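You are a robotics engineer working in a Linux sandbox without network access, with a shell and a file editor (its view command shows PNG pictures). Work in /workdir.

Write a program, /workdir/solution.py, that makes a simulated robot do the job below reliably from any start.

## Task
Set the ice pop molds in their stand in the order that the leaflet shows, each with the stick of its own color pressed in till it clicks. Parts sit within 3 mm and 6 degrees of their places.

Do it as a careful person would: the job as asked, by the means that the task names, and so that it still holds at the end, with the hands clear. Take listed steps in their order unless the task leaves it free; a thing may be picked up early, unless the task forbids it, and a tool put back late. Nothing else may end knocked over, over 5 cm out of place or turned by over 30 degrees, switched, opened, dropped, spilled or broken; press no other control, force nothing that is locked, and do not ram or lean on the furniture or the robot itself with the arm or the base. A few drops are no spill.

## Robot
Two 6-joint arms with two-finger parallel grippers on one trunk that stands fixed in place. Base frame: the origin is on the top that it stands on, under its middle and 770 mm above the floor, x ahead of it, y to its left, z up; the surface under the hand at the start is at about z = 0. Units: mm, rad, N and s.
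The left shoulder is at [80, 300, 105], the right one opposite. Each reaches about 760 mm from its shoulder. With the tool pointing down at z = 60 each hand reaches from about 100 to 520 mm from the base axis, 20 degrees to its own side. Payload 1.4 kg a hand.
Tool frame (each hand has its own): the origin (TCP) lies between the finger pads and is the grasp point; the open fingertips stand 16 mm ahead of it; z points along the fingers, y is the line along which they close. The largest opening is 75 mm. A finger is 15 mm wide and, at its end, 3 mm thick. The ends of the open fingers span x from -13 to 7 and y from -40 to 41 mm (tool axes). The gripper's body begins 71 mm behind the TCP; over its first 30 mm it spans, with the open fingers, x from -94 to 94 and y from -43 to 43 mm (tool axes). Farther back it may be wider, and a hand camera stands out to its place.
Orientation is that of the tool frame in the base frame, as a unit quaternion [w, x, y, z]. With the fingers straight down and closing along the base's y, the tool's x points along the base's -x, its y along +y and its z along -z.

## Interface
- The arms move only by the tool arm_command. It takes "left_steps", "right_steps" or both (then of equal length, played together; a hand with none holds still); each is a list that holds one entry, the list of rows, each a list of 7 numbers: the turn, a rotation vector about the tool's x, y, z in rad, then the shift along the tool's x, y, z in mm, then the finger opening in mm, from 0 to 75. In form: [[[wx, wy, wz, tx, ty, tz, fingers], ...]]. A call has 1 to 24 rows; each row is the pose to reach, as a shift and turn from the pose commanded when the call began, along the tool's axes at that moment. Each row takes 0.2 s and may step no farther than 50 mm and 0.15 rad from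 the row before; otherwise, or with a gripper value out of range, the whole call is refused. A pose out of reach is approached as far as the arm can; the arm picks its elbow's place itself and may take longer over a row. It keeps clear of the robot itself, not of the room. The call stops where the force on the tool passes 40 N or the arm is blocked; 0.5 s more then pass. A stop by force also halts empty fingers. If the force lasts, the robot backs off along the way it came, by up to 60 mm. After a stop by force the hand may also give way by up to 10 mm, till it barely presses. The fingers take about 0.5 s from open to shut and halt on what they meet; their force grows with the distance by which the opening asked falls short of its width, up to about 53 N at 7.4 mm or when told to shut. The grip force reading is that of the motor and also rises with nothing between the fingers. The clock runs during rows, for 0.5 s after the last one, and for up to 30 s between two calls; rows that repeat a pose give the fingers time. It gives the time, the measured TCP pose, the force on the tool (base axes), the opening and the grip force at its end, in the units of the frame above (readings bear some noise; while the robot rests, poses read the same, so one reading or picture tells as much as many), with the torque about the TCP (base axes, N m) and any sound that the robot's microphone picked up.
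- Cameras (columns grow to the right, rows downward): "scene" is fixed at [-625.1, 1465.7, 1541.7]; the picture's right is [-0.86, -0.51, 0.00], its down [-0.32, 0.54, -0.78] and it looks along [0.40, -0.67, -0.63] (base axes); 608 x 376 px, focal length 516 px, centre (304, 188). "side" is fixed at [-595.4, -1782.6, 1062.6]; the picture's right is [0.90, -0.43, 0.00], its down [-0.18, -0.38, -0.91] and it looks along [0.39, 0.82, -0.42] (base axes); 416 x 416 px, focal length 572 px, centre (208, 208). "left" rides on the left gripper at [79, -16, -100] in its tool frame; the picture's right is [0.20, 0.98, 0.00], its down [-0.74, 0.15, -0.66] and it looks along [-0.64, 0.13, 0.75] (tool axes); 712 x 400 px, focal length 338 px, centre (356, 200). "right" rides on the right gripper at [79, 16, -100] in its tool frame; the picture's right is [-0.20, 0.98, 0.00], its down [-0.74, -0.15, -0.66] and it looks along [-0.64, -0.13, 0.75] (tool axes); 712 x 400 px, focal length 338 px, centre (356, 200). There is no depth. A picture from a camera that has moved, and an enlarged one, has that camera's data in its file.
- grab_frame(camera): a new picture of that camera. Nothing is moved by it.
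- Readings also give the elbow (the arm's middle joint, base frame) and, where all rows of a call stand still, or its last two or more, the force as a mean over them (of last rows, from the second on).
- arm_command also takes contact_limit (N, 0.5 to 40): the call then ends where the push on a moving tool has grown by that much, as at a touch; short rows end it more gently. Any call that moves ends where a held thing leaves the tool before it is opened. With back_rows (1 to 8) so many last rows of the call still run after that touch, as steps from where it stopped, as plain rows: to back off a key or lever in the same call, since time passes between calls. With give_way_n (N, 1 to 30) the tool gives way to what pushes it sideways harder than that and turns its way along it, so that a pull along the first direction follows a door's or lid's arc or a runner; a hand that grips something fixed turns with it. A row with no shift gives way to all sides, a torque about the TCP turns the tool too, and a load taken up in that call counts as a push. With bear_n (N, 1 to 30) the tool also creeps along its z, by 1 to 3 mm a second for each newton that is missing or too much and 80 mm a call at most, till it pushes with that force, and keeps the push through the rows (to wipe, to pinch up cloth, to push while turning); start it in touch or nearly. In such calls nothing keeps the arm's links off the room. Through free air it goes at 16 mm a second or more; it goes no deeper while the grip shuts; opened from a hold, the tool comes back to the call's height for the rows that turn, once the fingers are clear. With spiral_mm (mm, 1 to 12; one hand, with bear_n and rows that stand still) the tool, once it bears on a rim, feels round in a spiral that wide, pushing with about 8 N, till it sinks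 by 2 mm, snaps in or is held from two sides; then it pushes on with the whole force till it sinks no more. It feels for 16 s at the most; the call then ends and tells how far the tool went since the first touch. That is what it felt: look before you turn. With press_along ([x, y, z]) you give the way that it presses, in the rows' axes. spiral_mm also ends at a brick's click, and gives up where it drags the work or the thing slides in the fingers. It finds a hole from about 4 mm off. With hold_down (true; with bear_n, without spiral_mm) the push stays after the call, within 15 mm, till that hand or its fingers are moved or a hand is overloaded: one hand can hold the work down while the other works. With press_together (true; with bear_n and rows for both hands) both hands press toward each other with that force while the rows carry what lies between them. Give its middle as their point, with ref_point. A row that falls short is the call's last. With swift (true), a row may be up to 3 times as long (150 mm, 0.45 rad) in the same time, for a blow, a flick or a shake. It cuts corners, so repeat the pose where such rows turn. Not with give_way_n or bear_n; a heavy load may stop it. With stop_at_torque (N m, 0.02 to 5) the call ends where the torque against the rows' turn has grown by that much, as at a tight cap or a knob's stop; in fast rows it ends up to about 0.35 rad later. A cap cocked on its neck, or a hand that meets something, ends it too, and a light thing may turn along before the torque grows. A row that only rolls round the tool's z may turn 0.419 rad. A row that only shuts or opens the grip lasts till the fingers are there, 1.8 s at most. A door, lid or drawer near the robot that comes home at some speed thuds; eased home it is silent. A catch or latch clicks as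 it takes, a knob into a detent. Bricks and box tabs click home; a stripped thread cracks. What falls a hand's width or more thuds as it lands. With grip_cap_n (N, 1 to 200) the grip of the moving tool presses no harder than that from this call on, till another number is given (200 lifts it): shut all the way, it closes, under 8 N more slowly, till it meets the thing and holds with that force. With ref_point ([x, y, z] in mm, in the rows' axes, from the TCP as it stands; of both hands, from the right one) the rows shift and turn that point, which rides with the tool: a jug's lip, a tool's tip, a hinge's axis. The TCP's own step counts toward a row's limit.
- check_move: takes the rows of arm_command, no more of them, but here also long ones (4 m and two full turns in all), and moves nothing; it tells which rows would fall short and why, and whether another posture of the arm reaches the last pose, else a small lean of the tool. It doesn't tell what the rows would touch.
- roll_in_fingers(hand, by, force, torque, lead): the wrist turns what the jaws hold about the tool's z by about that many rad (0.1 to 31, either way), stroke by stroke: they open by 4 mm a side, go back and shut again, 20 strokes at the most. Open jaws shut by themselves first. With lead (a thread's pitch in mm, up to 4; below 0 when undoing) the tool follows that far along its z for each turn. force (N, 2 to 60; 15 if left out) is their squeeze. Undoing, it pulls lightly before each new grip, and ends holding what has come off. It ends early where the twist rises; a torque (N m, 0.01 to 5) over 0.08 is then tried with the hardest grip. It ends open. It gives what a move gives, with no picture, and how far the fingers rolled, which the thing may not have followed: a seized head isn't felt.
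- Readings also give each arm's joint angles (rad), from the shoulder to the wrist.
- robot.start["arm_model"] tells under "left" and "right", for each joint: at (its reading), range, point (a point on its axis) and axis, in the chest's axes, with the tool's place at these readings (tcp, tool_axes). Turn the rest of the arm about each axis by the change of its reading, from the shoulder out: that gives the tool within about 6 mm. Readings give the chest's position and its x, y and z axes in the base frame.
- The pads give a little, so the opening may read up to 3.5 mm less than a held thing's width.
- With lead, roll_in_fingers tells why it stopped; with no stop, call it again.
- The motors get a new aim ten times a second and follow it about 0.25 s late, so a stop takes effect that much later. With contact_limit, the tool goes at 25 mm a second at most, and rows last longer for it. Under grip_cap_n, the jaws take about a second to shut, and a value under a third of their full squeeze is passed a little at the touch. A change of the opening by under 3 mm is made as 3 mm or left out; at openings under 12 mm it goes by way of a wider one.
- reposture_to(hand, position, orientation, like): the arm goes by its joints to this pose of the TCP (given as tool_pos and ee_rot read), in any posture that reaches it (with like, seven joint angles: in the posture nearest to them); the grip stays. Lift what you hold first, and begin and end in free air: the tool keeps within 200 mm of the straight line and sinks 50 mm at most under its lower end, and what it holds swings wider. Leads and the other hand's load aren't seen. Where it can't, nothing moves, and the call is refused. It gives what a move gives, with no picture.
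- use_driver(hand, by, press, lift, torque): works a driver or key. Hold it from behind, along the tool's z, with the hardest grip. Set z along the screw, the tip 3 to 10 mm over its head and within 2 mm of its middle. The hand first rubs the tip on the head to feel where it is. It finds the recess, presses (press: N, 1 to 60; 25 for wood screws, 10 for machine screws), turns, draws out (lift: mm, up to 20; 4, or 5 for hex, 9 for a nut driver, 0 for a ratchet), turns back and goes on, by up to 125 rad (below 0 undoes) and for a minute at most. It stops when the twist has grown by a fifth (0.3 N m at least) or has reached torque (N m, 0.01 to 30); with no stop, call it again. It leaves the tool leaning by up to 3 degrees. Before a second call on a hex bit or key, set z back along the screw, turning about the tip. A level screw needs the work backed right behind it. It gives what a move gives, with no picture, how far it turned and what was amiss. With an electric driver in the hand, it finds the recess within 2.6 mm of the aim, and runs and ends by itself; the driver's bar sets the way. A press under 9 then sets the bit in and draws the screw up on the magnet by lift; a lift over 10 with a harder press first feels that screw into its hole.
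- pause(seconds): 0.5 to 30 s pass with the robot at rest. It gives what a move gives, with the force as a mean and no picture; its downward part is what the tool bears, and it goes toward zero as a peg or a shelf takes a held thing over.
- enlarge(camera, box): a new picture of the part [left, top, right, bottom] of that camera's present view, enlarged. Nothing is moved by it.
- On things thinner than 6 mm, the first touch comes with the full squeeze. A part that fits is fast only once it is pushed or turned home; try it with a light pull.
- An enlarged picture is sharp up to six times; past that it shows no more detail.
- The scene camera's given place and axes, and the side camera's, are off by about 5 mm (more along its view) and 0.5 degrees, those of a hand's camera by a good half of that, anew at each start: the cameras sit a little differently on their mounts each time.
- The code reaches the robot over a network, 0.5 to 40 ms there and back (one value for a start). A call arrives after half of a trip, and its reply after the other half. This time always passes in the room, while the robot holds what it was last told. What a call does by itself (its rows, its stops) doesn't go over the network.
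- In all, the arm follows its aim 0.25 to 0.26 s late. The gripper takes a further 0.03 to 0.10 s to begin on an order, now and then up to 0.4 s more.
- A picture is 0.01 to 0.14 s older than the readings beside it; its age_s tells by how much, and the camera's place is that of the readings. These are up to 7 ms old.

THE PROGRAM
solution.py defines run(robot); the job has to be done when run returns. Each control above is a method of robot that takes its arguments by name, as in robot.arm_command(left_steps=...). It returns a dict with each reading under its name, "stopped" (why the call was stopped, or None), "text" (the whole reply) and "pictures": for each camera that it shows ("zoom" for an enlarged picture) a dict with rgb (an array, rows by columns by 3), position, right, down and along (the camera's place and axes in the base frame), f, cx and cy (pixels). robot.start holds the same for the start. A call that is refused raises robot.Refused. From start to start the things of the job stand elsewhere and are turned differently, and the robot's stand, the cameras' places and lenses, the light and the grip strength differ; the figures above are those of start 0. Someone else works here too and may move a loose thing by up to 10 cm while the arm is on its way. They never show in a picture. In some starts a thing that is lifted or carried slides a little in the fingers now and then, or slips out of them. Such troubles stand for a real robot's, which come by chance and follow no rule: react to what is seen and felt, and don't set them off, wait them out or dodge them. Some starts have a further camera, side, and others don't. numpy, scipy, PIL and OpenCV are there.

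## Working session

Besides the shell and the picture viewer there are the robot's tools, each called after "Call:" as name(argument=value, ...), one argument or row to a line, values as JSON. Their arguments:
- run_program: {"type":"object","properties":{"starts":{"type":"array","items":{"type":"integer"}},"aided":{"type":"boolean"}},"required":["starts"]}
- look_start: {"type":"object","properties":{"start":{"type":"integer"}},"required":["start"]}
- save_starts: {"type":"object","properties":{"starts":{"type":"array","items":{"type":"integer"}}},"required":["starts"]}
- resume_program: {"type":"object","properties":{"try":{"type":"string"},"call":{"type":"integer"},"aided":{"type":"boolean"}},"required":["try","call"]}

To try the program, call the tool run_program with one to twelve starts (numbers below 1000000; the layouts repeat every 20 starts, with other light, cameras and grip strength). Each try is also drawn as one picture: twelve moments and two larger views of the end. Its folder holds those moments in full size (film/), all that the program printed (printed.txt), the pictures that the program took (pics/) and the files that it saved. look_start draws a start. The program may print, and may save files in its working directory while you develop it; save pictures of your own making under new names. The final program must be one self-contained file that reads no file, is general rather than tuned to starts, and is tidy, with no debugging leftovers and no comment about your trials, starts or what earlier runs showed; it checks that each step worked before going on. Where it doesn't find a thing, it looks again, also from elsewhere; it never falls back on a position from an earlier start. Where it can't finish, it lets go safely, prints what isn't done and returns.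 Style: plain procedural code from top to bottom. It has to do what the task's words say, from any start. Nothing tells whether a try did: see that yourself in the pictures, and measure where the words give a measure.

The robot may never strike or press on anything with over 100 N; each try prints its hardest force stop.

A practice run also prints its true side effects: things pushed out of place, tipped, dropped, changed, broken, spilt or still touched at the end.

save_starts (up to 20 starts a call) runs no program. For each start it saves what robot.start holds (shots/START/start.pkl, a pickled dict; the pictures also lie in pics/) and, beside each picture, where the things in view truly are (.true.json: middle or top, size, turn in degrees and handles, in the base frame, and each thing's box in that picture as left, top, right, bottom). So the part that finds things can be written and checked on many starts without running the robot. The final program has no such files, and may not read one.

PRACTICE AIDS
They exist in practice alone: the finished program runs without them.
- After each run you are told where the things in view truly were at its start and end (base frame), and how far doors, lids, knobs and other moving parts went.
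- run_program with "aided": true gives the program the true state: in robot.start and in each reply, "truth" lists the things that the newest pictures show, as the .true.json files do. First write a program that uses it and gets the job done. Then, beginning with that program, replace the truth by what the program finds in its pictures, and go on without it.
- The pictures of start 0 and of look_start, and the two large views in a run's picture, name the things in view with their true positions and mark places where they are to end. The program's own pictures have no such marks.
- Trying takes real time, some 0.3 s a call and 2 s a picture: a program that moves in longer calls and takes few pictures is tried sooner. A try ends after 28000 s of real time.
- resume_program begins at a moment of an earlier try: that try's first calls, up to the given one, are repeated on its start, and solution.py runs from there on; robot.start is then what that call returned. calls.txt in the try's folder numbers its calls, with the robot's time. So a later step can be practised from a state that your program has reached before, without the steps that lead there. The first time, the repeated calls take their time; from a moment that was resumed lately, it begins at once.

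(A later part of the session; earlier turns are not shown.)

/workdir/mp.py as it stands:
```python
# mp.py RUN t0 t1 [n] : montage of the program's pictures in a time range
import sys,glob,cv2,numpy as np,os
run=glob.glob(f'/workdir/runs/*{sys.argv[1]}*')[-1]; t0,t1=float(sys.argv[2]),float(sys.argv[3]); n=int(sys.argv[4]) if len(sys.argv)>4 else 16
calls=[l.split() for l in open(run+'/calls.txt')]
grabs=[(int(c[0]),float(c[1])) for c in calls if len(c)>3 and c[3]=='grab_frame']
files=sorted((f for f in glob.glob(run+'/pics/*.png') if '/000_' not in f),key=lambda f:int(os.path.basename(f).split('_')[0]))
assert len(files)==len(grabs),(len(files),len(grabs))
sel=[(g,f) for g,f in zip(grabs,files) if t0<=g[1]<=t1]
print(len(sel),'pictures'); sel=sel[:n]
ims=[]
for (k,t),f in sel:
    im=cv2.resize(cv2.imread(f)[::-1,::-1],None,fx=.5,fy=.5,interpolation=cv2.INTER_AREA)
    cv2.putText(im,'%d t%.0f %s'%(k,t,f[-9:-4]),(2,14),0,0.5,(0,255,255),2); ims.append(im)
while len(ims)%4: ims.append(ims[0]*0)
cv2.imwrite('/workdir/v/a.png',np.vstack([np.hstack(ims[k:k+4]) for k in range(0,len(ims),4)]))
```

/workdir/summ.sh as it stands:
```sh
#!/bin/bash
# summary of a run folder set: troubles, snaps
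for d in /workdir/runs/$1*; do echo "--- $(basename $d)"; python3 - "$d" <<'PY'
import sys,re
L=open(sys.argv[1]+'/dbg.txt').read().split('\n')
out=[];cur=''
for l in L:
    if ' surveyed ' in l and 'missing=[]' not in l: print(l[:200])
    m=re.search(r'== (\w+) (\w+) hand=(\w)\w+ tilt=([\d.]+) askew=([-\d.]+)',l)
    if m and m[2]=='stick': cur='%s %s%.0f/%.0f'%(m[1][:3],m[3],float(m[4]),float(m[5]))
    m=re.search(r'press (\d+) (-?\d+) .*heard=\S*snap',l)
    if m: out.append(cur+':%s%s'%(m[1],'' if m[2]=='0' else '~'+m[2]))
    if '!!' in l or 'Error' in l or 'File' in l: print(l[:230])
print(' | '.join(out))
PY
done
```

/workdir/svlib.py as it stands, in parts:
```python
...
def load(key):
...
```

Call:
run_program(
  starts=[96,95,81],
  aided=true,
)

```text
start 96: the program ran to its end; ended at 721 s after 603 calls; force stops 0; side effects: none; picture: runs/049_start96/film.png
truly, at the start (base frame, mm): red ice pop mold middle [315.0, 230.0, 53.0], turned -90.0 degrees; orange ice pop mold middle [237.0, 380.0, 53.0], turned -90.0 degrees; yellow ice pop mold middle [393.0, 305.0, 53.0], turned -90.0 degrees; green ice pop mold middle [237.0, 230.0, 53.0], turned -90.0 degrees; teal ice pop mold middle [315.0, 380.0, 53.0], turned -90.0 degrees; blue ice pop mold middle [393.0, 230.0, 53.0], turned -90.0 degrees; purple ice pop mold middle [237.0, 305.0, 53.0], turned -90.0 degrees; pink ice pop mold middle [393.0, 380.0, 53.0], turned -90.0 degrees; red ice pop stick middle [237.0, -360.0, 66.0], turned -90.0 degrees; orange ice pop stick middle [392.0, -285.0, 66.0], turned -90.0 degrees; yellow ice pop stick middle [316.0, -210.0, 66.0], turned -90.0 degrees; green ice pop stick middle [392.0, -360.0, 66.0], turned -90.0 degrees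; teal ice pop stick middle [236.0, -210.0, 66.0], turned -90.0 degrees; blue ice pop stick middle [316.0, -360.0, 66.0], turned -90.0 degrees; purple ice pop stick middle [392.0, -210.0, 66.0], turned -90.0 degrees; pink ice pop stick middle [237.0, -285.0, 66.0], turned -90.0 degrees
truly, at the end (base frame, mm): red ice pop mold middle [354.0, 108.0, 61.0], turned -90.0 degrees; orange ice pop mold middle [354.0, 43.0, 61.0], turned -90.0 degrees; yellow ice pop mold middle [355.0, -24.0, 61.0], turned -90.0 degrees; green ice pop mold middle [355.0, -88.0, 61.0], turned -91.0 degrees; teal ice pop mold middle [295.0, 108.0, 61.0], turned -90.0 degrees; blue ice pop mold middle [294.0, 42.0, 61.0], turned -91.0 degrees; purple ice pop mold middle [294.0, -24.0, 61.0], turned -90.0 degrees; pink ice pop mold middle [294.0, -90.0, 61.0], turned -90.0 degrees; red ice pop stick middle [354.0, 108.0, 97.0], turned -90.0 degrees; orange ice pop stick middle [354.0, 43.0, 97.0], turned -90.0 degrees; yellow ice pop stick middle [355.0, -24.0, 97.0], turned -90.0 degrees; green ice pop stick middle [355.0, -88.0, 97.0], turned -91.0 degrees; teal ice pop stick middle [295.0, 109.0, 96.0], turned -91.0 degrees; blue ice pop stick middle [294.0, 42.0, 97.0], turned -91.0 degrees; purple ice pop stick middle [294.0, -24.0, 97.0], turned -89.0 degrees; pink ice pop stick middle [294.0, -90.0, 97.0], turned -91.0 degrees
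All molds stand in the leaflet's order, and every stick has clicked.

start 95: the program ran to its end; ended at 1755 s after 1397 calls; force stops 0; side effects: none; picture: runs/049_start95/film.png
truly, at the start (base frame, mm): red ice pop mold middle [315.0, 230.0, 53.0], turned -90.0 degrees; orange ice pop mold middle [237.0, 380.0, 53.0], turned -90.0 degrees; yellow ice pop mold middle [393.0, 305.0, 53.0], turned -90.0 degrees; green ice pop mold middle [237.0, 230.0, 53.0], turned -90.0 degrees; teal ice pop mold middle [315.0, 380.0, 53.0], turned -90.0 degrees; blue ice pop mold middle [393.0, 230.0, 53.0], turned -90.0 degrees; purple ice pop mold middle [237.0, 305.0, 53.0], turned -90.0 degrees; pink ice pop mold middle [393.0, 380.0, 53.0], turned -90.0 degrees; red ice pop stick middle [237.0, -360.0, 66.0], turned -90.0 degrees; orange ice pop stick middle [394.0, -285.0, 66.0], turned -90.0 degrees; yellow ice pop stick middle [316.0, -210.0, 66.0], turned -90.0 degrees; green ice pop stick middle [392.0, -360.0, 66.0], turned -90.0 degrees; teal ice pop stick middle [236.0, -210.0, 66.0], turned -90.0 degrees; blue ice pop stick middle [316.0, -360.0, 66.0], turned -90.0 degrees; purple ice pop stick middle [392.0, -210.0, 66.0], turned -90.0 degrees; pink ice pop stick middle [237.0, -285.0, 66.0], turned -90.0 degrees
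truly, at the end (base frame, mm): red ice pop mold middle [355.0, 110.0, 61.0], turned -90.0 degrees; orange ice pop mold middle [356.0, 44.0, 61.0], turned -90.0 degrees; yellow ice pop mold middle [355.0, -23.0, 61.0], turned -90.0 degrees; green ice pop mold middle [355.0, -89.0, 61.0], turned -90.0 degrees; teal ice pop mold middle [295.0, 109.0, 61.0], turned -90.0 degrees; blue ice pop mold middle [295.0, 43.0, 61.0], turned -90.0 degrees; purple ice pop mold middle [296.0, -22.0, 61.0], turned -90.0 degrees; pink ice pop mold middle [296.0, -88.0, 61.0], turned -90.0 degrees; red ice pop stick middle [355.0, 110.0, 96.0], turned -90.0 degrees; orange ice pop stick middle [356.0, 44.0, 97.0], turned -89.0 degrees; yellow ice pop stick middle [355.0, -24.0, 96.0], turned -90.0 degrees; green ice pop stick middle [355.0, -88.0, 97.0], turned -90.0 degrees; teal ice pop stick middle [295.0, 109.0, 96.0], turned -91.0 degrees; blue ice pop stick middle [295.0, 44.0, 96.0], turned -91.0 degrees; purple ice pop stick middle [296.0, -22.0, 96.0], turned -90.0 degrees; pink ice pop stick middle [296.0, -88.0, 96.0], turned -91.0 degrees
All molds stand in the leaflet's order, and every stick has clicked.

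start 81: the program ran to its end; ended at 670 s after 553 calls; force stops 0; side effects: none; picture: runs/049_start81/film.png
truly, at the start (base frame, mm): red ice pop mold middle [315.0, 230.0, 53.0], turned -90.0 degrees; orange ice pop mold middle [237.0, 380.0, 53.0], turned -90.0 degrees; yellow ice pop mold middle [393.0, 305.0, 53.0], turned -90.0 degrees; green ice pop mold middle [237.0, 230.0, 53.0], turned -90.0 degrees; teal ice pop mold middle [315.0, 380.0, 53.0], turned -90.0 degrees; blue ice pop mold middle [393.0, 230.0, 53.0], turned -90.0 degrees; purple ice pop mold middle [237.0, 305.0, 53.0], turned -90.0 degrees; pink ice pop mold middle [393.0, 380.0, 53.0], turned -90.0 degrees; red ice pop stick middle [237.0, -360.0, 66.0], turned -90.0 degrees; orange ice pop stick middle [392.0, -285.0, 66.0], turned -90.0 degrees; yellow ice pop stick middle [316.0, -210.0, 66.0], turned -90.0 degrees; green ice pop stick middle [392.0, -360.0, 66.0], turned -90.0 degrees; teal ice pop stick middle [236.0, -210.0, 66.0], turned -90.0 degrees; blue ice pop stick middle [316.0, -360.0, 66.0], turned -90.0 degrees; purple ice pop stick middle [392.0, -210.0, 66.0], turned -90.0 degrees; pink ice pop stick middle [237.0, -285.0, 66.0], turned -90.0 degrees
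truly, at the end (base frame, mm): red ice pop mold middle [356.0, 110.0, 61.0], turned -90.0 degrees; orange ice pop mold middle [354.0, 43.0, 61.0], turned -90.0 degrees; yellow ice pop mold middle [354.0, -23.0, 61.0], turned -90.0 degrees; green ice pop mold middle [354.0, -90.0, 61.0], turned -90.0 degrees; teal ice pop mold middle [294.0, 108.0, 61.0], turned -90.0 degrees; blue ice pop mold middle [295.0, 42.0, 61.0], turned -90.0 degrees; purple ice pop mold middle [295.0, -24.0, 61.0], turned -90.0 degrees; pink ice pop mold middle [294.0, -89.0, 61.0], turned -90.0 degrees; red ice pop stick middle [356.0, 110.0, 97.0], turned -90.0 degrees; orange ice pop stick middle [354.0, 43.0, 96.0], turned -90.0 degrees; yellow ice pop stick middle [354.0, -23.0, 97.0], turned -90.0 degrees; green ice pop stick middle [354.0, -89.0, 97.0], turned -90.0 degrees; teal ice pop stick middle [294.0, 109.0, 96.0], turned -90.0 degrees; blue ice pop stick middle [295.0, 43.0, 97.0], turned -89.0 degrees; purple ice pop stick middle [295.0, -23.0, 96.0], turned -91.0 degrees; pink ice pop stick middle [294.0, -89.0, 96.0], turned -91.0 degrees
All molds stand in the leaflet's order, and every stick has clicked.
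```

```bash
cd /workdir && ./summ.sh 049 | cut -c1-260 | head -150
```

```text
--- 049_start81
27 t41 surveyed missing=[('pink', 'stick')] readings=3 kinds=1
red r35/15:16 | ora r25/15:22 | yel r25/0:16 | tea r32/15:22 | blu r25/15:22 | pur r25/0:16 | pin r20/0:16
--- 049_start95
27 t41 surveyed missing=[('pink', 'stick')] readings=5 kinds=1
171 t219 !! search (('pink', 'stick'),): Trouble("it can't be found") stop=None truth=([237.0, -285.0, 66.0], -90.0, 0, [13.0, 119.0])
204 t252 !! seat_part (('orange', 'mold'),): Trouble('it slipped out of the fingers') stop=stopped in row 4 (left hand): the held thing left the tool; the comman truth=([236.0, 378.0, 53.0], -91.0, 2, [9.0, 98.0])
378 t444 !! seat_part (('red', 'stick'),): Trouble('the stand is not where it was') stop=None truth=([306.0, 90.0, 181.0], -90.0, 3, [126.0, 236.0])
414 t497 !! seat_part (('red', 'stick'),): Trouble('the stand is not where it was') stop=None truth=([306.0, 88.0, 183.0], -90.0, 3, [129.0, 238.0])
451 t551 !! seat_part (('red', 'stick'),): Trouble('the stand is not where it was') stop=None truth=([306.0, 88.0, 185.0], -91.0, 3, [131.0, 240.0])
488 t605 !! seat_part (('red', 'stick'),): Trouble('the stand is not where it was') stop=None truth=([304.0, 92.0, 186.0], -91.0, 3, [131.0, 240.0])
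523 t659 !! seat_part (('red', 'stick'),): Trouble('the stand is not where it was') stop=None truth=([303.0, 91.0, 186.0], -91.0, 3, [131.0, 240.0])
566 t718 !! seat_part (('red', 'stick'),): Trouble('the stand is not where it was') stop=None truth=([307.0, 91.0, 181.0], -91.0, 3, [127.0, 236.0])
604 t773 !! seat_part (('red', 'stick'),): Trouble('the stand is not where it was') stop=None truth=([306.0, 91.0, 183.0], -91.0, 3, [128.0, 237.0])
640 t827 !! seat_part (('red', 'stick'),): Trouble('the stand is not where it was') stop=None truth=([306.0, 91.0, 181.0], -91.0, 3, [126.0, 235.0])
679 t882 !! seat_part (('orange', 'stick'),): Trouble('its mold is gone') stop=None truth=([307.0, 42.0, 186.0], -89.0, 3, [131.0, 240.0])
939 t1196 !! seat_part (('pink', 'stick'),): Trouble('something is not where it was') stop=None truth=([237.0, -285.0, 66.0], -90.0, 0, [13.0, 119.0])
1039 t1314 !! seat_part (('pink', 'stick'),): Trouble('something is not where it was') stop=None truth=([237.0, -285.0, 66.0], -90.0, 0, [13.0, 119.0])
1055 t1332 !! seat_part (('pink', 'stick'),): Trouble('something is not where it was') stop=None truth=([237.0, -285.0, 66.0], -90.0, 0, [13.0, 119.0])
1176 t1478 !! search (('pink', 'stick'),): Trouble("it can't be found") stop=None truth=([237.0, -285.0, 66.0], -90.0, 0, [13.0, 119.0])
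1223 t1542 !! seat_part (('pink', 'stick'),): Trouble('something is not where it was') stop=None truth=([237.0, -285.0, 66.0], -90.0, 0, [13.0, 119.0])
1347 t1696 !! seat_part (('pink', 'stick'),): Trouble('something is not where it was') stop=None truth=([237.0, -285.0, 66.0], -90.0, 0, [13.0, 119.0])
ora r32/0:10 | yel r25/0:22 | gre r20/0:22 | tea r32/15:22 | blu r25/15:22 | pur r25/0:16 | red r35/15:22~2 | pin r20/0:22
--- 049_start96
27 t40 surveyed missing=[('pink', 'stick')] readings=6 kinds=1
212 t251 !! seat_part (('red', 'stick'),): Trouble('the stand is not where it was') stop=None truth=([305.0, 91.0, 184.0], -91.0, 4, [129.0, 239.0])
313 t383 !! seat_part (('yellow', 'stick'),): Trouble('its mold is gone') stop=None truth=([306.0, -28.0, 185.0], -89.0, 3, [131.0, 240.0])
351 t427 !! seat_part (('yellow', 'stick'),): Trouble('its mold is gone') stop=None truth=([306.0, -27.0, 184.0], -88.0, 3, [130.0, 238.0])
red r35/15:22~1 | yel r25/0:10 | gre r20/0:22~-2 | tea r32/15:22 | blu r25/15:28~2 | pur r25/0:16 | pin r20/0:22~-2
```

```bash
cd /workdir && grep -n "inhand\|held\|seated\|!!" runs/049_start96/dbg.txt | cut -c1-220 | sed -n 22,80p; N=6 STOP=380 python3 rep.py 049_start96 ' held '
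```

```text
85:193 t225 held tight=0.59 best=1.00 change=[ 2.8 -0.2  5.5  0.  -1.5  0.6]
86:193 t225 inhand err=[ 0.5 -3.2  0.5  0.1] stand=0.94/136 mold=None support=0.86
89:200 t233 seated seen=0.86/43 err=[ 0.5 -2.3 -0.5 -0.5]
93:212 t251 held tight=0.89 best=0.99 change=[0. 0. 0. 0. 0. 0.]
94:212 t251 inhand err=[ 4.8 -3.1 -3.3 -0. ] stand=0.05/84 mold=0.40/20 support=0.31
95:212 t251 !! seat_part (('red', 'stick'),): Trouble('the stand is not where it was') stop=None truth=([305.0, 91.0, 184.0], -91.0, 4, [129.0, 239.0])
108:246 t302 held tight=0.92 best=1.02 change=[0. 0. 0. 0. 0. 0.]
109:246 t302 inhand err=[ 4.5 -0.9 -3.  -0.3] stand=0.06/81 mold=0.45/20 support=0.36
119:265 t326 seated seen=0.73/64 err=[ 2.8 -2.9 -1.4 -0.7]
123:278 t341 held tight=0.84 best=0.94 change=[0. 0. 0. 0. 0. 0.]
124:278 t341 inhand err=[ 1.9 -0.7 -1.  -0.9] stand=0.24/84 mold=0.29/21 support=0.40
133:300 t370 seated seen=0.72/61 err=[ 1.9 -2.2 -1.4 -0.7]
137:313 t383 held tight=0.79 best=0.89 change=[0. 0. 0. 0. 0. 0.]
138:313 t383 inhand err=[ 1.6 -0.8 -1.5 -1.7] stand=0.28/79 mold=0.09/23 support=0.49
139:313 t383 !! seat_part (('yellow', 'stick'),): Trouble('its mold is gone') stop=None truth=([306.0, -28.0, 185.0], -89.0, 3, [131.0, 240.0])
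152:351 t427 held tight=0.61 best=0.81 change=[-2.   0.6  4.2 -0.7  0.9 -0.7]
153:351 t427 inhand err=[ 3.7 -1.6 -4.  -1.8] stand=0.36/81 mold=0.10/21 support=0.47
154:351 t427 !! seat_part (('yellow', 'stick'),): Trouble('its mold is gone') stop=None truth=([306.0, -27.0, 184.0], -88.0, 3, [130.0, 238.0])
167:390 t471 held tight=0.75 best=0.85 change=[0. 0. 0. 0. 0. 0.]
168:390 t471 inhand err=[ 1.  -0.9 -1.1 -2.4] stand=0.35/83 mold=0.27/22 support=0.57
173:404 t486 seated seen=0.32/60 err=[ 0.1 -1.5  0.2 -0.7]
174:406 t487 seated seen=0.66/50 err=[-0.4 -1.7 -0.3 -0.1]
178:417 t499 held tight=0.87 best=0.97 change=[0. 0. 0. 0. 0. 0.]
179:417 t499 inhand err=[ 0.8 -1.6 -1.7  0.9] stand=0.47/66 mold=0.43/23 support=0.58
193:448 t537 seated seen=0.62/55 err=[-0.6 -2.3 -0.5 -0.7]
197:459 t549 held tight=0.87 best=0.97 change=[0. 0. 0. 0. 0. 0.]
198:459 t549 inhand err=[ 2.7 -0.7 -0.5 -0.7] stand=0.30/44 mold=0.43/21 support=0.58
205:479 t572 seated seen=0.72/60 err=[ 0.8 -3.4  0.2 -0.7]
209:491 t587 held tight=0.88 best=0.98 change=[0. 0. 0. 0. 0. 0.]
210:491 t587 inhand err=[ 2.4 -0.4 -1.8  0. ] stand=0.72/94 mold=0.50/20 support=0.59
225:516 t616 seated seen=0.68/56 err=[ 1.  -2.5 -0.6 -0.1]
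229:527 t628 held tight=0.85 best=0.95 change=[0. 0. 0. 0. 0. 0.]
230:527 t628 inhand err=[ 0.7 -0.4 -0.4 -0.8] stand=0.55/83 mold=0.42/24 support=0.65
239:554 t659 seated seen=0.71/58 err=[ 0.1 -0.5 -0.6 -0.8]
243:565 t670 held tight=0.81 best=0.91 change=[0. 0. 0. 0. 0. 0.]
244:565 t670 inhand err=[ 0.3  0.1 -1.1  0.3] stand=0.40/80 mold=0.36/22 support=0.61
258:596 t706 seated seen=0.60/53 err=[-0.2 -0.3 -0.6  0.7]
DIVERGED at 361 check_move arm_command
```

View /workdir/v/a.png

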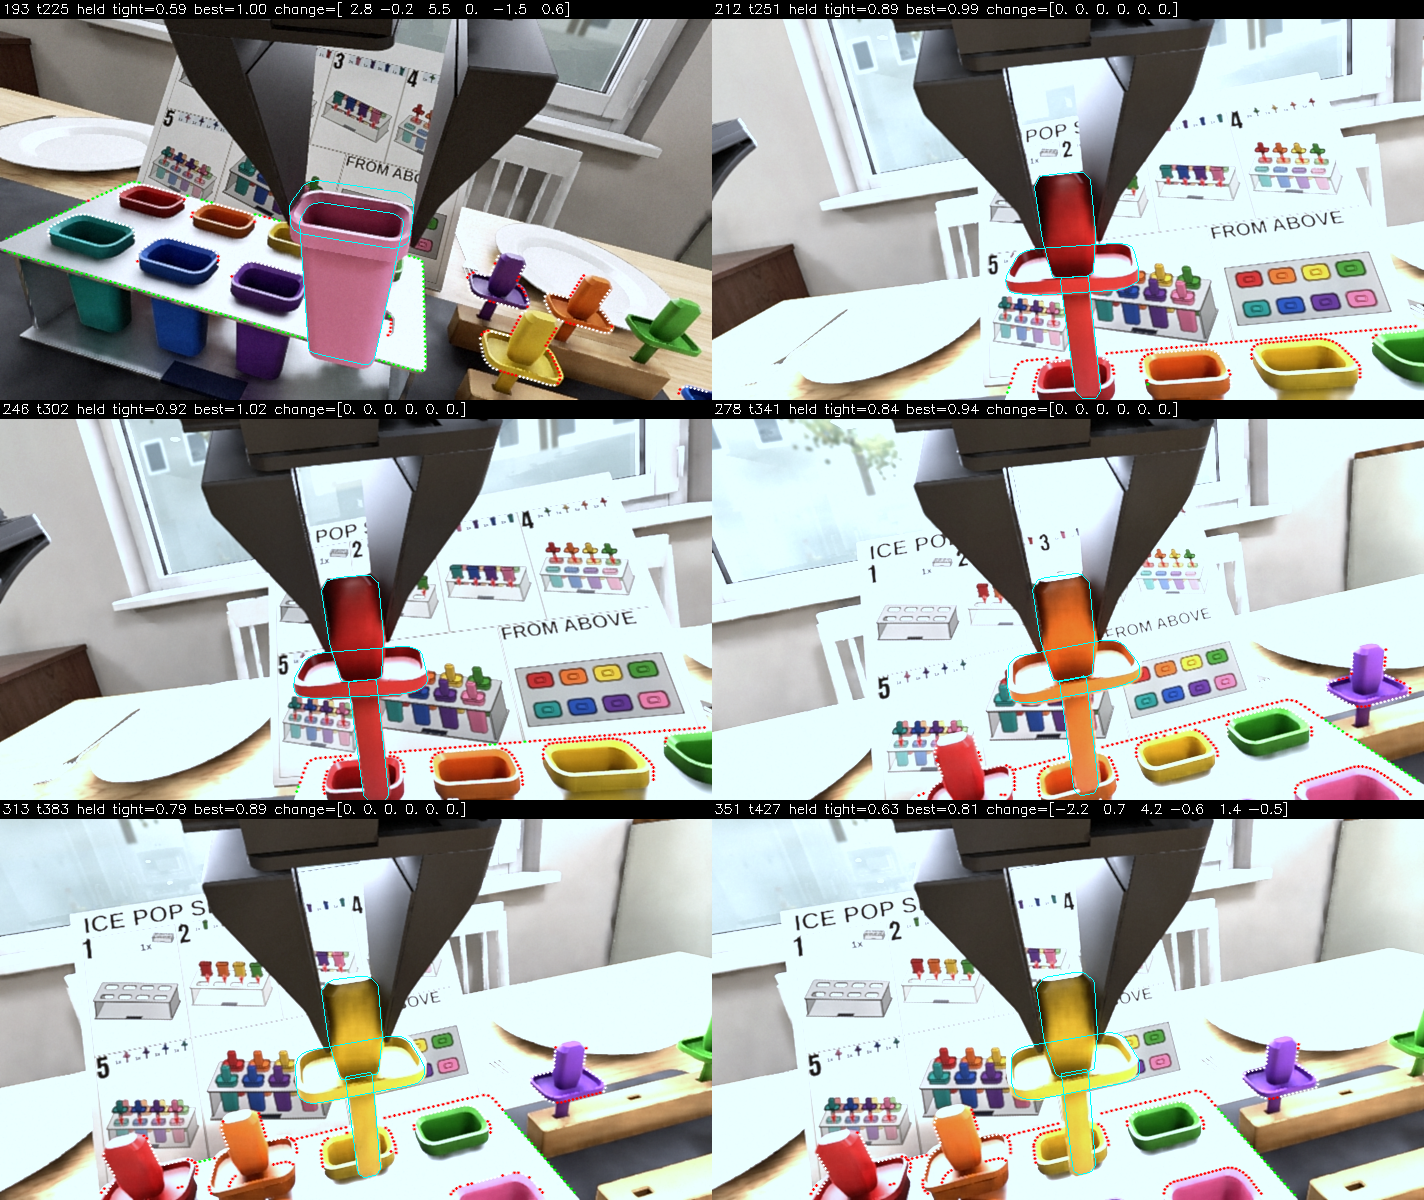

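```bash
cd /workdir && python3 mp.py 048_start96 690 1000 36 && awk '$2>810 && $2<925' runs/048_start96/calls.txt | sed 's/arm_command/A/;s/grab_frame/G/;s/check_move/c/' | cut -c1-200 | tr '\n' ';'
```

```text
36 pictures
646 810.6 s A;647 811.5 s A;648 812.4 s A;649 813.4 s A;650 814.7 s A;651 814.7 s G;652 815.2 s c;653 815.2 s c;654 818.3 s A;655 818.3 s G;656 819.9 s A;657 819.9 s G;658 820.8 s A;659 821.5 s A;660 822.2 s A;661 823.2 s A;662 824.5 s A;663 828.0 s A;664 828.0 s G;665 829.7 s A;666 830.4 s A;667 831.1 s A;668 832.1 s A;669 833.8 s A;670 834.7 s A;671 837.1 s A;672 838.0 s A;673 840.4 s A;674 841.3 s A;675 843.6 s A;676 844.9 s A;677 847.3 s A;678 848.6 s A;679 849.5 s A;680 850.5 s A;681 851.8 s A;682 852.9 s A;683 853.0 s c;684 854.5 s A;685 854.5 s G;686 855.0 s c;687 859.0 s A;688 859.0 s G;689 859.5 s c;690 862.0 s A;691 862.0 s G;692 864.0 s c;693 866.8 s A;694 866.8 s G;695 867.3 s c;696 871.3 s A;697 871.3 s G;698 871.6 s c;699 874.2 s A;700 874.2 s G;701 874.8 s c;702 874.8 s c;703 877.8 s A;704 877.8 s G;705 879.4 s A;706 879.4 s G;707 880.5 s A;708 881.2 s A;709 882.0 s A;710 882.7 s A;711 883.6 s A;712 885.9 s A;713 886.9 s A;714 889.2 s A;715 890.1 s A;716 892.5 s A;717 893.2 s A;718 893.9 s A;719 894.7 s A;720 895.4 s A;721 896.1 s A;722 896.8 s A;723 897.8 s A;724 900.1 s A;725 900.9 s A;726 901.6 s A;727 902.3 s A;728 903.0 s A;729 903.8 s A;730 904.5 s A;731 905.8 s A;732 908.2 s A;733 908.9 s A;734 909.6 s A;735 910.3 s A;736 911.2 s A;737 911.9 s A;738 912.6 s A;739 914.0 s A;740 914.9 s A;741 915.8 s A;742 917.1 s A;743 917.9 s A;744 918.8 s A;745 918.8 s c;746 920.4 s A;747 920.4 s G;748 920.9 s c;749 924.9 s A;750 924.9 s G;
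```

View /workdir/v/a.png

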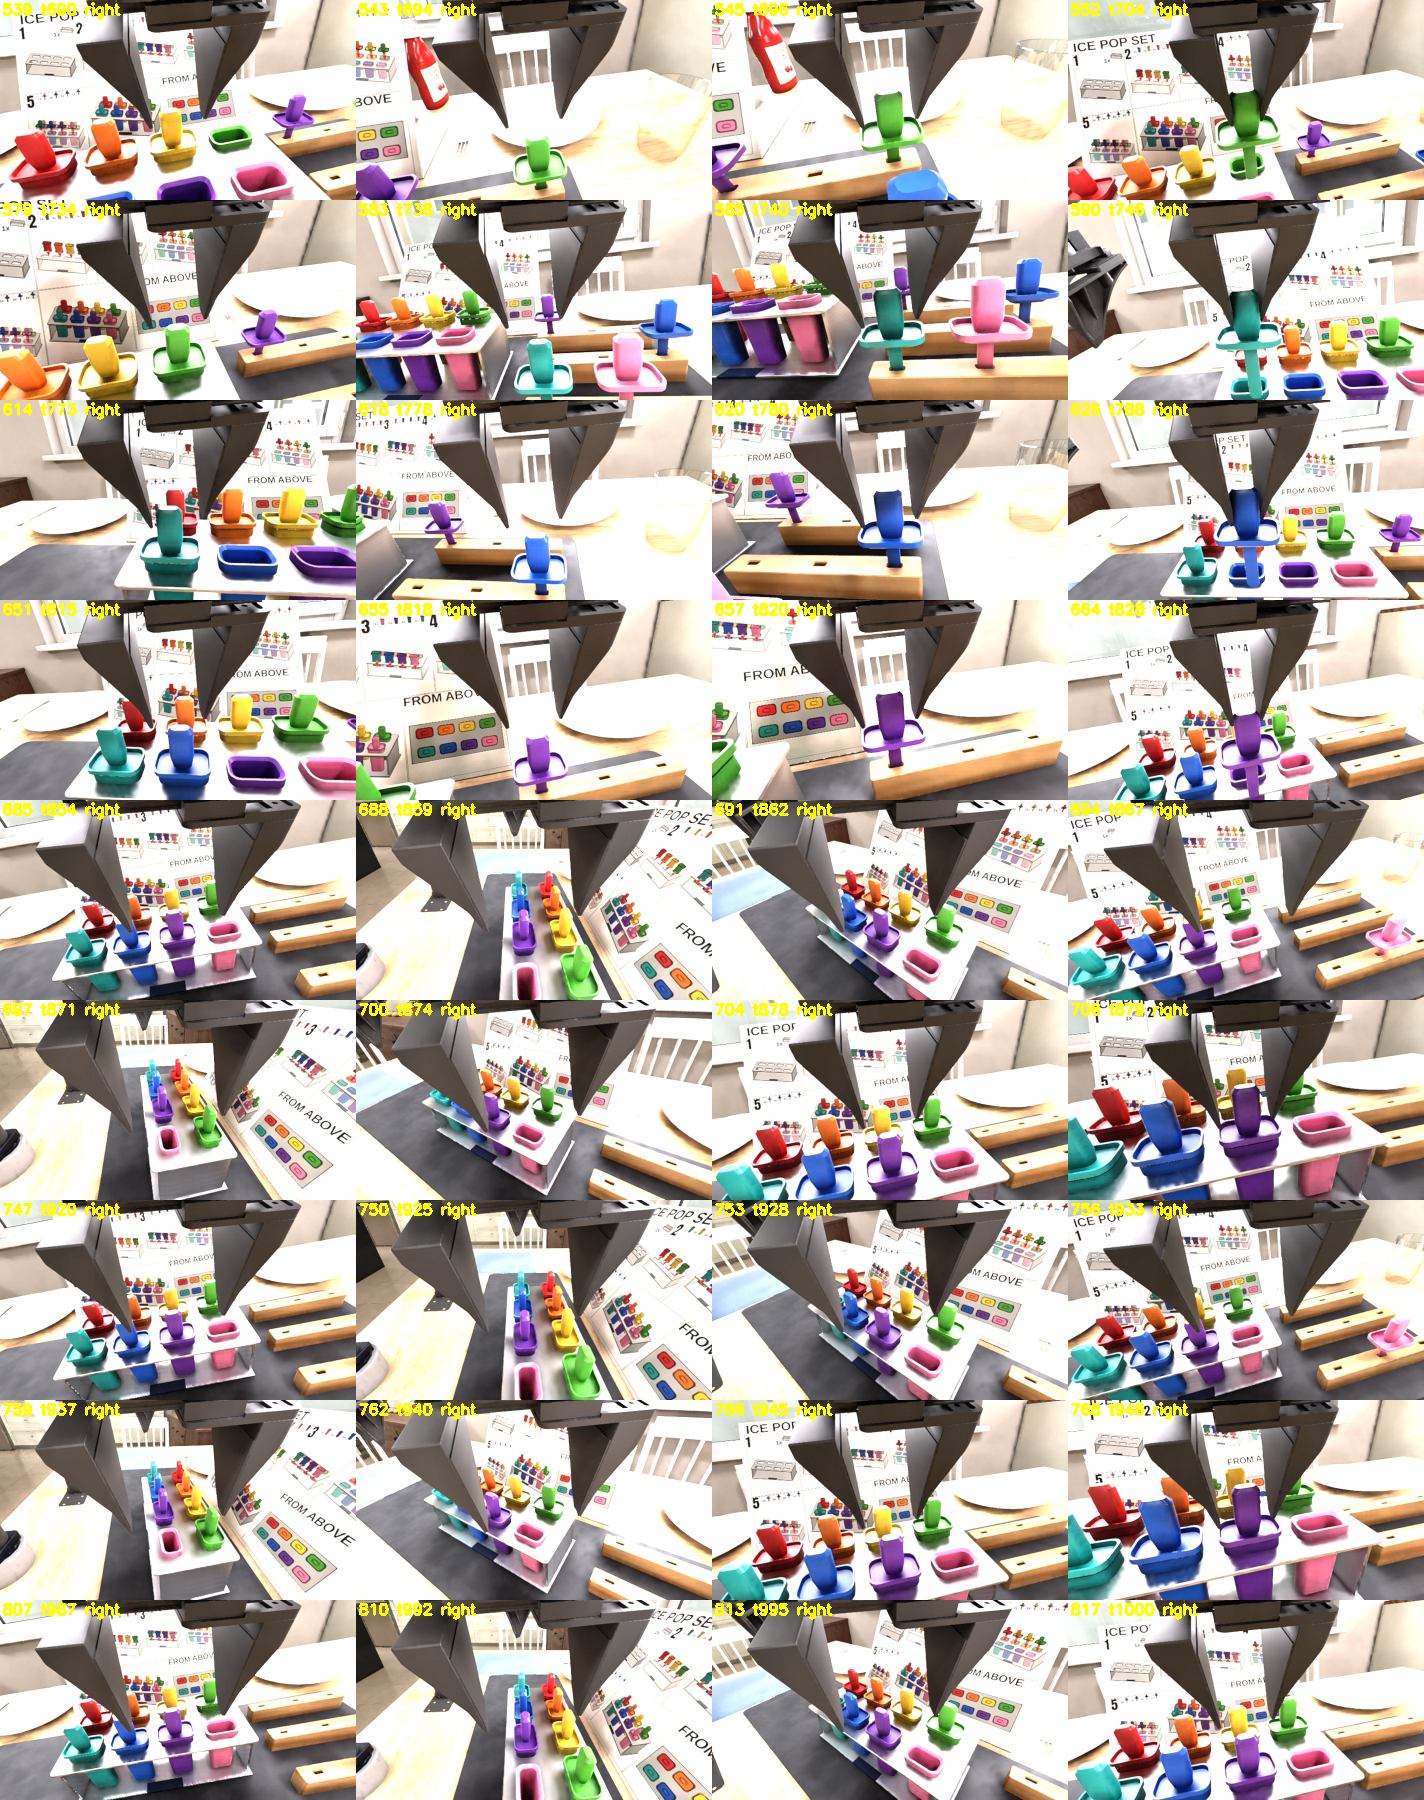

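```bash
cd /workdir && cat > solution.py <<'EOF'
def run(robot):
    s = robot.start
    print({k: s[k] for k in s if k.startswith("right") or k in ("heard", "stopped", "time")})
    print([(t["name"], t["centre"], t["tilt"], t["foot_top_z"]) for t in s.get("truth", []) if "purple" in t["name"]])
EOF
```

```text
(no output)
```

Call:
resume_program(
  try="048_start96",
  call=675,
  aided=true,
)

```text
start 96: the program ran to its end; ended at 844 s after 0 calls; force stops 2, the hardest at 40 N; side effects: pop stick purple is still touched; picture: runs/050_start96/film.png
truly, at the start (base frame, mm): red ice pop mold middle [315.0, 230.0, 53.0], turned -90.0 degrees; orange ice pop mold middle [237.0, 380.0, 53.0], turned -90.0 degrees; yellow ice pop mold middle [393.0, 305.0, 53.0], turned -90.0 degrees; green ice pop mold middle [237.0, 230.0, 53.0], turned -90.0 degrees; teal ice pop mold middle [315.0, 380.0, 53.0], turned -90.0 degrees; blue ice pop mold middle [393.0, 230.0, 53.0], turned -90.0 degrees; purple ice pop mold middle [237.0, 305.0, 53.0], turned -90.0 degrees; pink ice pop mold middle [393.0, 380.0, 53.0], turned -90.0 degrees; red ice pop stick middle [237.0, -360.0, 66.0], turned -90.0 degrees; orange ice pop stick middle [392.0, -285.0, 66.0], turned -90.0 degrees; yellow ice pop stick middle [316.0, -210.0, 66.0], turned -90.0 degrees; green ice pop stick middle [392.0, -360.0, 66.0], turned -90.0 degrees; teal ice pop stick middle [236.0, -210.0, 66.0], turned -90.0 degrees; blue ice pop stick middle [316.0, -360.0, 66.0], turned -90.0 degrees; purple ice pop stick middle [392.0, -210.0, 66.0], turned -90.0 degrees; pink ice pop stick middle [237.0, -285.0, 66.0], turned -90.0 degrees
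truly, at the end (base frame, mm): red ice pop mold middle [355.0, 110.0, 61.0], turned -90.0 degrees; orange ice pop mold middle [354.0, 44.0, 61.0], turned -90.0 degrees; yellow ice pop mold middle [354.0, -22.0, 61.0], turned -90.0 degrees; green ice pop mold middle [354.0, -89.0, 61.0], turned -90.0 degrees; teal ice pop mold middle [295.0, 109.0, 61.0], turned -91.0 degrees; blue ice pop mold middle [294.0, 43.0, 61.0], turned -91.0 degrees; purple ice pop mold middle [296.0, -22.0, 61.0], turned -90.0 degrees; pink ice pop mold middle [294.0, -89.0, 61.0], turned -90.0 degrees; red ice pop stick middle [355.0, 110.0, 96.0], turned -91.0 degrees; orange ice pop stick middle [354.0, 43.0, 96.0], turned -89.0 degrees; yellow ice pop stick middle [354.0, -22.0, 96.0], turned -90.0 degrees; green ice pop stick middle [354.0, -88.0, 97.0], turned -90.0 degrees; teal ice pop stick middle [295.0, 110.0, 97.0], turned -91.0 degrees; blue ice pop stick middle [294.0, 44.0, 96.0], turned -91.0 degrees; purple ice pop stick middle [296.0, -21.0, 97.0], turned -89.0 degrees; pink ice pop stick middle [237.0, -285.0, 66.0], turned -90.0 degrees
{'stopped': None, 'time': 843.6, 'right_tool_pos': [293.5, -30.0, 146.0], 'right_ee_rot': [0.206, -0.039, 0.978, -0.007], 'right_force': [-0.4, -0.2, 25.0], 'right_moment': [-0.03, -0.22, 0.01], 'right_gripper_width': 20.8, 'right_finger_force': 55.0, 'right_joint angles': [0.923, 0.199, 0.0, 1.518, 1.162, 1.897, 0.799], 'right_elbow': [103.2, -241.9, 364.1], "right joints allow a turn about the tool's z of": [1.222, -2.967]}
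[('purple ice pop mold', [296.0, -22.0, 61.0], 0, [17.0, 105.0]), ('purple ice pop stick', [296.0, -21.0, 97.0], 2, [43.0, 151.0])]
```

Call:
resume_program(
  try="048_start96",
  call=677,
  aided=true,
)

```text
start 96: the program ran to its end; ended at 847 s after 0 calls; force stops 0; side effects: pop stick purple is still touched; picture: runs/051_start96/film.png
truly, at the start (base frame, mm): red ice pop mold middle [315.0, 230.0, 53.0], turned -90.0 degrees; orange ice pop mold middle [237.0, 380.0, 53.0], turned -90.0 degrees; yellow ice pop mold middle [393.0, 305.0, 53.0], turned -90.0 degrees; green ice pop mold middle [237.0, 230.0, 53.0], turned -90.0 degrees; teal ice pop mold middle [315.0, 380.0, 53.0], turned -90.0 degrees; blue ice pop mold middle [393.0, 230.0, 53.0], turned -90.0 degrees; purple ice pop mold middle [237.0, 305.0, 53.0], turned -90.0 degrees; pink ice pop mold middle [393.0, 380.0, 53.0], turned -90.0 degrees; red ice pop stick middle [237.0, -360.0, 66.0], turned -90.0 degrees; orange ice pop stick middle [392.0, -285.0, 66.0], turned -90.0 degrees; yellow ice pop stick middle [316.0, -210.0, 66.0], turned -90.0 degrees; green ice pop stick middle [392.0, -360.0, 66.0], turned -90.0 degrees; teal ice pop stick middle [236.0, -210.0, 66.0], turned -90.0 degrees; blue ice pop stick middle [316.0, -360.0, 66.0], turned -90.0 degrees; purple ice pop stick middle [392.0, -210.0, 66.0], turned -90.0 degrees; pink ice pop stick middle [237.0, -285.0, 66.0], turned -90.0 degrees
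truly, at the end (base frame, mm): red ice pop mold middle [355.0, 110.0, 61.0], turned -90.0 degrees; orange ice pop mold middle [354.0, 44.0, 61.0], turned -90.0 degrees; yellow ice pop mold middle [354.0, -22.0, 61.0], turned -90.0 degrees; green ice pop mold middle [354.0, -89.0, 61.0], turned -90.0 degrees; teal ice pop mold middle [295.0, 109.0, 61.0], turned -91.0 degrees; blue ice pop mold middle [295.0, 43.0, 61.0], turned -91.0 degrees; purple ice pop mold middle [296.0, -22.0, 61.0], turned -90.0 degrees; pink ice pop mold middle [295.0, -89.0, 61.0], turned -90.0 degrees; red ice pop stick middle [355.0, 110.0, 96.0], turned -91.0 degrees; orange ice pop stick middle [354.0, 43.0, 96.0], turned -89.0 degrees; yellow ice pop stick middle [354.0, -22.0, 96.0], turned -90.0 degrees; green ice pop stick middle [354.0, -88.0, 97.0], turned -90.0 degrees; teal ice pop stick middle [295.0, 110.0, 97.0], turned -91.0 degrees; blue ice pop stick middle [295.0, 44.0, 96.0], turned -91.0 degrees; purple ice pop stick middle [296.0, -21.0, 97.0], turned -89.0 degrees; pink ice pop stick middle [237.0, -285.0, 66.0], turned -90.0 degrees
{'stopped': None, 'time': 847.3, 'right_tool_pos': [293.6, -31.6, 144.8], 'right_ee_rot': [0.204, -0.04, 0.978, -0.01], 'right_force': [-1.6, -0.3, 33.0], 'right_moment': [0.08, -0.35, -0.09], 'right_gripper_width': 20.8, 'right_finger_force': 55.0, 'right_joint angles': [0.922, 0.199, 0.0, 1.522, 1.164, 1.897, 0.798], 'right_elbow': [104.2, -241.9, 364.1], "right joints allow a turn about the tool's z of": [1.222, -2.967]}
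[('purple ice pop mold', [296.0, -22.0, 61.0], 0, [17.0, 105.0]), ('purple ice pop stick', [296.0, -21.0, 97.0], 1, [43.0, 150.0])]
```

```bash
cd /workdir && grep -h "press\|lowered\|centre" runs/049_start96/dbg.txt | cut -c1-200 | tail -48
```

```text
427 t510 press 10 0 h0=26.94 h=23.92 F=[-1.5, -1.2, 10.6] heard=None stop=None truth=([352.0, -88.0, 124.0], -91.0, 3, [70.0, 178.0])
429 t513 press 16 0 h0=25.46 h=19.97 F=[-0.6, -0.6, 16.4] heard=None stop=None truth=([352.0, -88.0, 121.0], -91.0, 3, [66.0, 175.0])
431 t517 press 16 0 h0=21.21 h=13.11 F=[-0.7, -0.4, 15.5] heard=None stop=None truth=([353.0, -87.0, 113.0], -91.0, 2, [59.0, 167.0])
433 t520 press 16 0 h0=13.78 h=4.21 F=[-0.9, -0.3, 15.3] heard=None stop=None truth=([353.0, -87.0, 105.0], -91.0, 2, [51.0, 159.0])
435 t523 press 16 0 h0=4.91 h=0.30 F=[0.1, -0.4, 16.4] heard=None stop=None truth=([353.0, -87.0, 101.0], -91.0, 2, [47.0, 155.0])
437 t527 press 16 0 h0=1.02 h=-2.17 F=[1.5, 1.5, 16.1] heard=None stop=None truth=([354.0, -87.0, 98.0], -91.0, 2, [44.0, 152.0])
439 t530 press 22 0 h0=0 h=-3.92 F=[0.2, -0.3, 20.3] heard=None stop=None truth=([354.0, -87.0, 98.0], -91.0, 2, [44.0, 152.0])
440 t531 press 22 2 h=-4.24 F=[-1.1, 0.0, 20.6] heard=None stop=None truth=([354.0, -87.0, 98.0], -89.0, 2, [44.0, 151.0])
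441 t531 press 22 4 h=-3.69 F=[-0.8, -0.8, 20.4] heard=None stop=None truth=([354.0, -87.0, 98.0], -88.0, 2, [44.0, 152.0])
442 t532 press 22 1 h=-4.74 F=[1.3, 0.8, 21.7] heard=None stop=None truth=([354.0, -87.0, 97.0], -89.0, 2, [44.0, 151.0])
443 t533 press 22 -2 h=-4.10 F=[1.1, -1.6, 21.0] heard=snap stop=None truth=([354.0, -88.0, 97.0], -92.0, 2, [43.0, 151.0])
463 t554 lowered h=8.38 err=[ 4.3 -2.2  0.4 -0.8]
463 t554 centre h=8.38 aside=0.83
471 t562 press 10 0 h0=0.89 h=-1.41 F=[-0.2, 0.9, 10.9] heard=None stop=None truth=([294.0, 109.0, 98.0], -91.0, 1, [45.0, 151.0])
473 t565 press 16 0 h0=0.54 h=-2.85 F=[-1.0, -1.8, 14.2] heard=None stop=None truth=([294.0, 109.0, 98.0], -91.0, 1, [44.0, 151.0])
475 t568 press 22 0 h0=0 h=-7.20 F=[0.4, 0.0, 22.4] heard=snap stop=None truth=([295.0, 109.0, 96.0], -91.0, 1, [43.0, 150.0])
495 t592 lowered h=7.58 err=[ 4.4 -1.2 -1.5  0.1]
495 t592 centre h=7.58 aside=0.21
498 t596 press 10 0 h0=0.79 h=-2.25 F=[1.6, 3.8, 10.0] heard=None stop=None truth=([294.0, 41.0, 98.0], -91.0, 2, [44.0, 151.0])
500 t600 press 16 0 h0=0 h=-3.40 F=[0.1, -0.1, 12.9] heard=None stop=None truth=([294.0, 41.0, 98.0], -91.0, 2, [44.0, 151.0])
502 t603 press 22 0 h0=0 h=-4.89 F=[1.0, 0.4, 19.7] heard=None stop=None truth=([294.0, 41.0, 98.0], -91.0, 2, [44.0, 151.0])
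503 t604 press 22 2 h=-5.20 F=[0.2, 1.6, 20.7] heard=None stop=None truth=([294.0, 41.0, 98.0], -90.0, 2, [44.0, 151.0])
504 t604 press 22 4 h=-5.34 F=[1.0, 1.4, 20.9] heard=None stop=None truth=([293.0, 41.0, 98.0], -88.0, 2, [44.0, 151.0])
505 t605 press 22 1 h=-4.47 F=[1.1, 0.6, 20.7] heard=None stop=None truth=([294.0, 41.0, 98.0], -90.0, 2, [44.0, 151.0])
506 t606 press 22 -2 h=-4.42 F=[-0.4, -1.4, 19.8] heard=None stop=None truth=([294.0, 41.0, 97.0], -92.0, 2, [44.0, 151.0])
507 t607 press 22 -4 h=-5.33 F=[2.1, 1.9, 21.5] heard=None stop=None truth=([295.0, 41.0, 98.0], -94.0, 2, [44.0, 151.0])
508 t607 press 22 -1 h=-5.66 F=[1.4, 0.2, 20.5] heard=None stop=None truth=([294.0, 42.0, 97.0], -92.0, 1, [44.0, 151.0])
510 t611 press 28 0 h0=0 h=-11.00 F=[1.1, 0.9, 25.9] heard=None stop=None truth=([294.0, 41.0, 97.0], -91.0, 1, [44.0, 151.0])
511 t612 press 28 2 h=-11.12 F=[1.2, 3.4, 26.2] heard=snap stop=None truth=([294.0, 42.0, 97.0], -90.0, 2, [44.0, 151.0])
533 t634 lowered h=25.91 err=[ 0.5 -1.3 -1.  -0.6]
535 t637 press 10 0 h0=27.24 h=20.72 F=[0.7, 0.1, 11.0] heard=None stop=None truth=([293.0, -23.0, 120.0], -90.0, 2, [66.0, 173.0])
537 t641 press 10 0 h0=22.21 h=14.06 F=[-0.4, -0.3, 9.1] heard=None stop=None truth=([293.0, -23.0, 113.0], -90.0, 2, [59.0, 167.0])
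539 t644 press 10 0 h0=15.00 h=6.36 F=[-1.0, -0.2, 10.3] heard=None stop=None truth=([293.0, -23.0, 105.0], -90.0, 2, [52.0, 159.0])
540 t645 centre h=6.69 aside=0.81
548 t653 press 10 0 h0=7.14 h=2.72 F=[-0.1, -0.2, 8.8] heard=None stop=None truth=([293.0, -24.0, 101.0], -90.0, 2, [48.0, 155.0])
550 t656 press 16 0 h0=3.45 h=-2.39 F=[0.4, 2.0, 15.4] heard=snap stop=None truth=([294.0, -24.0, 97.0], -90.0, 2, [44.0, 151.0])
570 t675 lowered h=26.11 err=[ 0.3 -0.9 -1.9 -0.5]
572 t678 press 10 0 h0=26.72 h=25.08 F=[-1.3, -1.5, 13.2] heard=None stop=None truth=([293.0, -90.0, 124.0], -90.0, 1, [71.0, 178.0])
574 t682 press 16 0 h0=26.01 h=21.84 F=[-1.0, -0.5, 17.7] heard=None stop=None truth=([294.0, -90.0, 122.0], -90.0, 1, [68.0, 175.0])
576 t685 press 16 0 h0=21.99 h=18.09 F=[-0.8, 0.4, 18.0] heard=None stop=None truth=([293.0, -90.0, 118.0], -90.0, 1, [64.0, 171.0])
578 t688 press 22 0 h0=18.13 h=6.61 F=[-0.4, 0.1, 19.7] heard=None stop=None truth=([294.0, -90.0, 107.0], -91.0, 1, [54.0, 161.0])
579 t689 centre h=7.47 aside=0.49
585 t696 press 22 0 h0=7.57 h=-0.59 F=[-0.1, -0.3, 19.4] heard=None stop=None truth=([294.0, -90.0, 100.0], -91.0, 1, [46.0, 153.0])
587 t699 press 22 0 h0=0 h=-2.25 F=[0.1, 0.0, 19.4] heard=None stop=None truth=([294.0, -90.0, 98.0], -91.0, 1, [45.0, 151.0])
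588 t700 press 22 2 h=-2.66 F=[-0.6, -0.6, 20.7] heard=None stop=None truth=([294.0, -90.0, 98.0], -89.0, 1, [44.0, 151.0])
589 t700 press 22 4 h=-2.98 F=[0.7, 0.9, 20.6] heard=None stop=None truth=([294.0, -90.0, 97.0], -87.0, 1, [44.0, 151.0])
590 t701 press 22 1 h=-3.23 F=[-1.9, -0.7, 18.4] heard=None stop=None truth=([294.0, -90.0, 97.0], -89.0, 1, [44.0, 151.0])
591 t702 press 22 -2 h=-3.05 F=[0.4, -0.1, 19.2] heard=snap stop=None truth=([294.0, -90.0, 97.0], -92.0, 0, [44.0, 150.0])
```

```bash
cd /workdir && python3 - <<'EOF'
import pickle,glob,os,cv2,numpy as np
start,log=pickle.load(open('runs/049_start96/log.pkl','rb'))
for i in (532,534,547,549): print(i+1,log[i][0],log[i][2].get('right_tool_pos'),log[i][2].get('right_gripper_width'),log[i][2].get('right_ee_rot'))
def pic(run,call):
    calls=[l.split() for l in open(run+'/calls.txt')]
    grabs=[int(c[0]) for c in calls if len(c)>3 and c[3]=='grab_frame']
    files=sorted((f for f in glob.glob(run+'/pics/*.png') if '/000_' not in f),key=lambda f:int(os.path.basename(f).split('_')[0]))
    return cv2.imread(files[grabs.index(call)])[::-1,::-1]
ims=[pic('runs/048_start96',657),pic('runs/048_start96',664),pic('runs/049_start96',527),pic('runs/048_start96',685)]
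cv2.imwrite('v/a.png',np.vstack([np.hstack(ims[:2]),np.hstack(ims[2:])]))
EOF
```

```text
533 arm_command [289.8, -31.7, 161.6] 21.1 [0.207, -0.034, 0.978, 0.01]
535 arm_command [290.2, -31.0, 156.7] 21.1 [0.198, -0.036, 0.98, 0.001]
548 arm_command [289.4, -30.9, 138.7] 21.1 [0.2, -0.036, 0.979, -0.002]
550 arm_command [289.9, -31.1, 133.7] 21.1 [0.196, -0.039, 0.98, -0.005]
```

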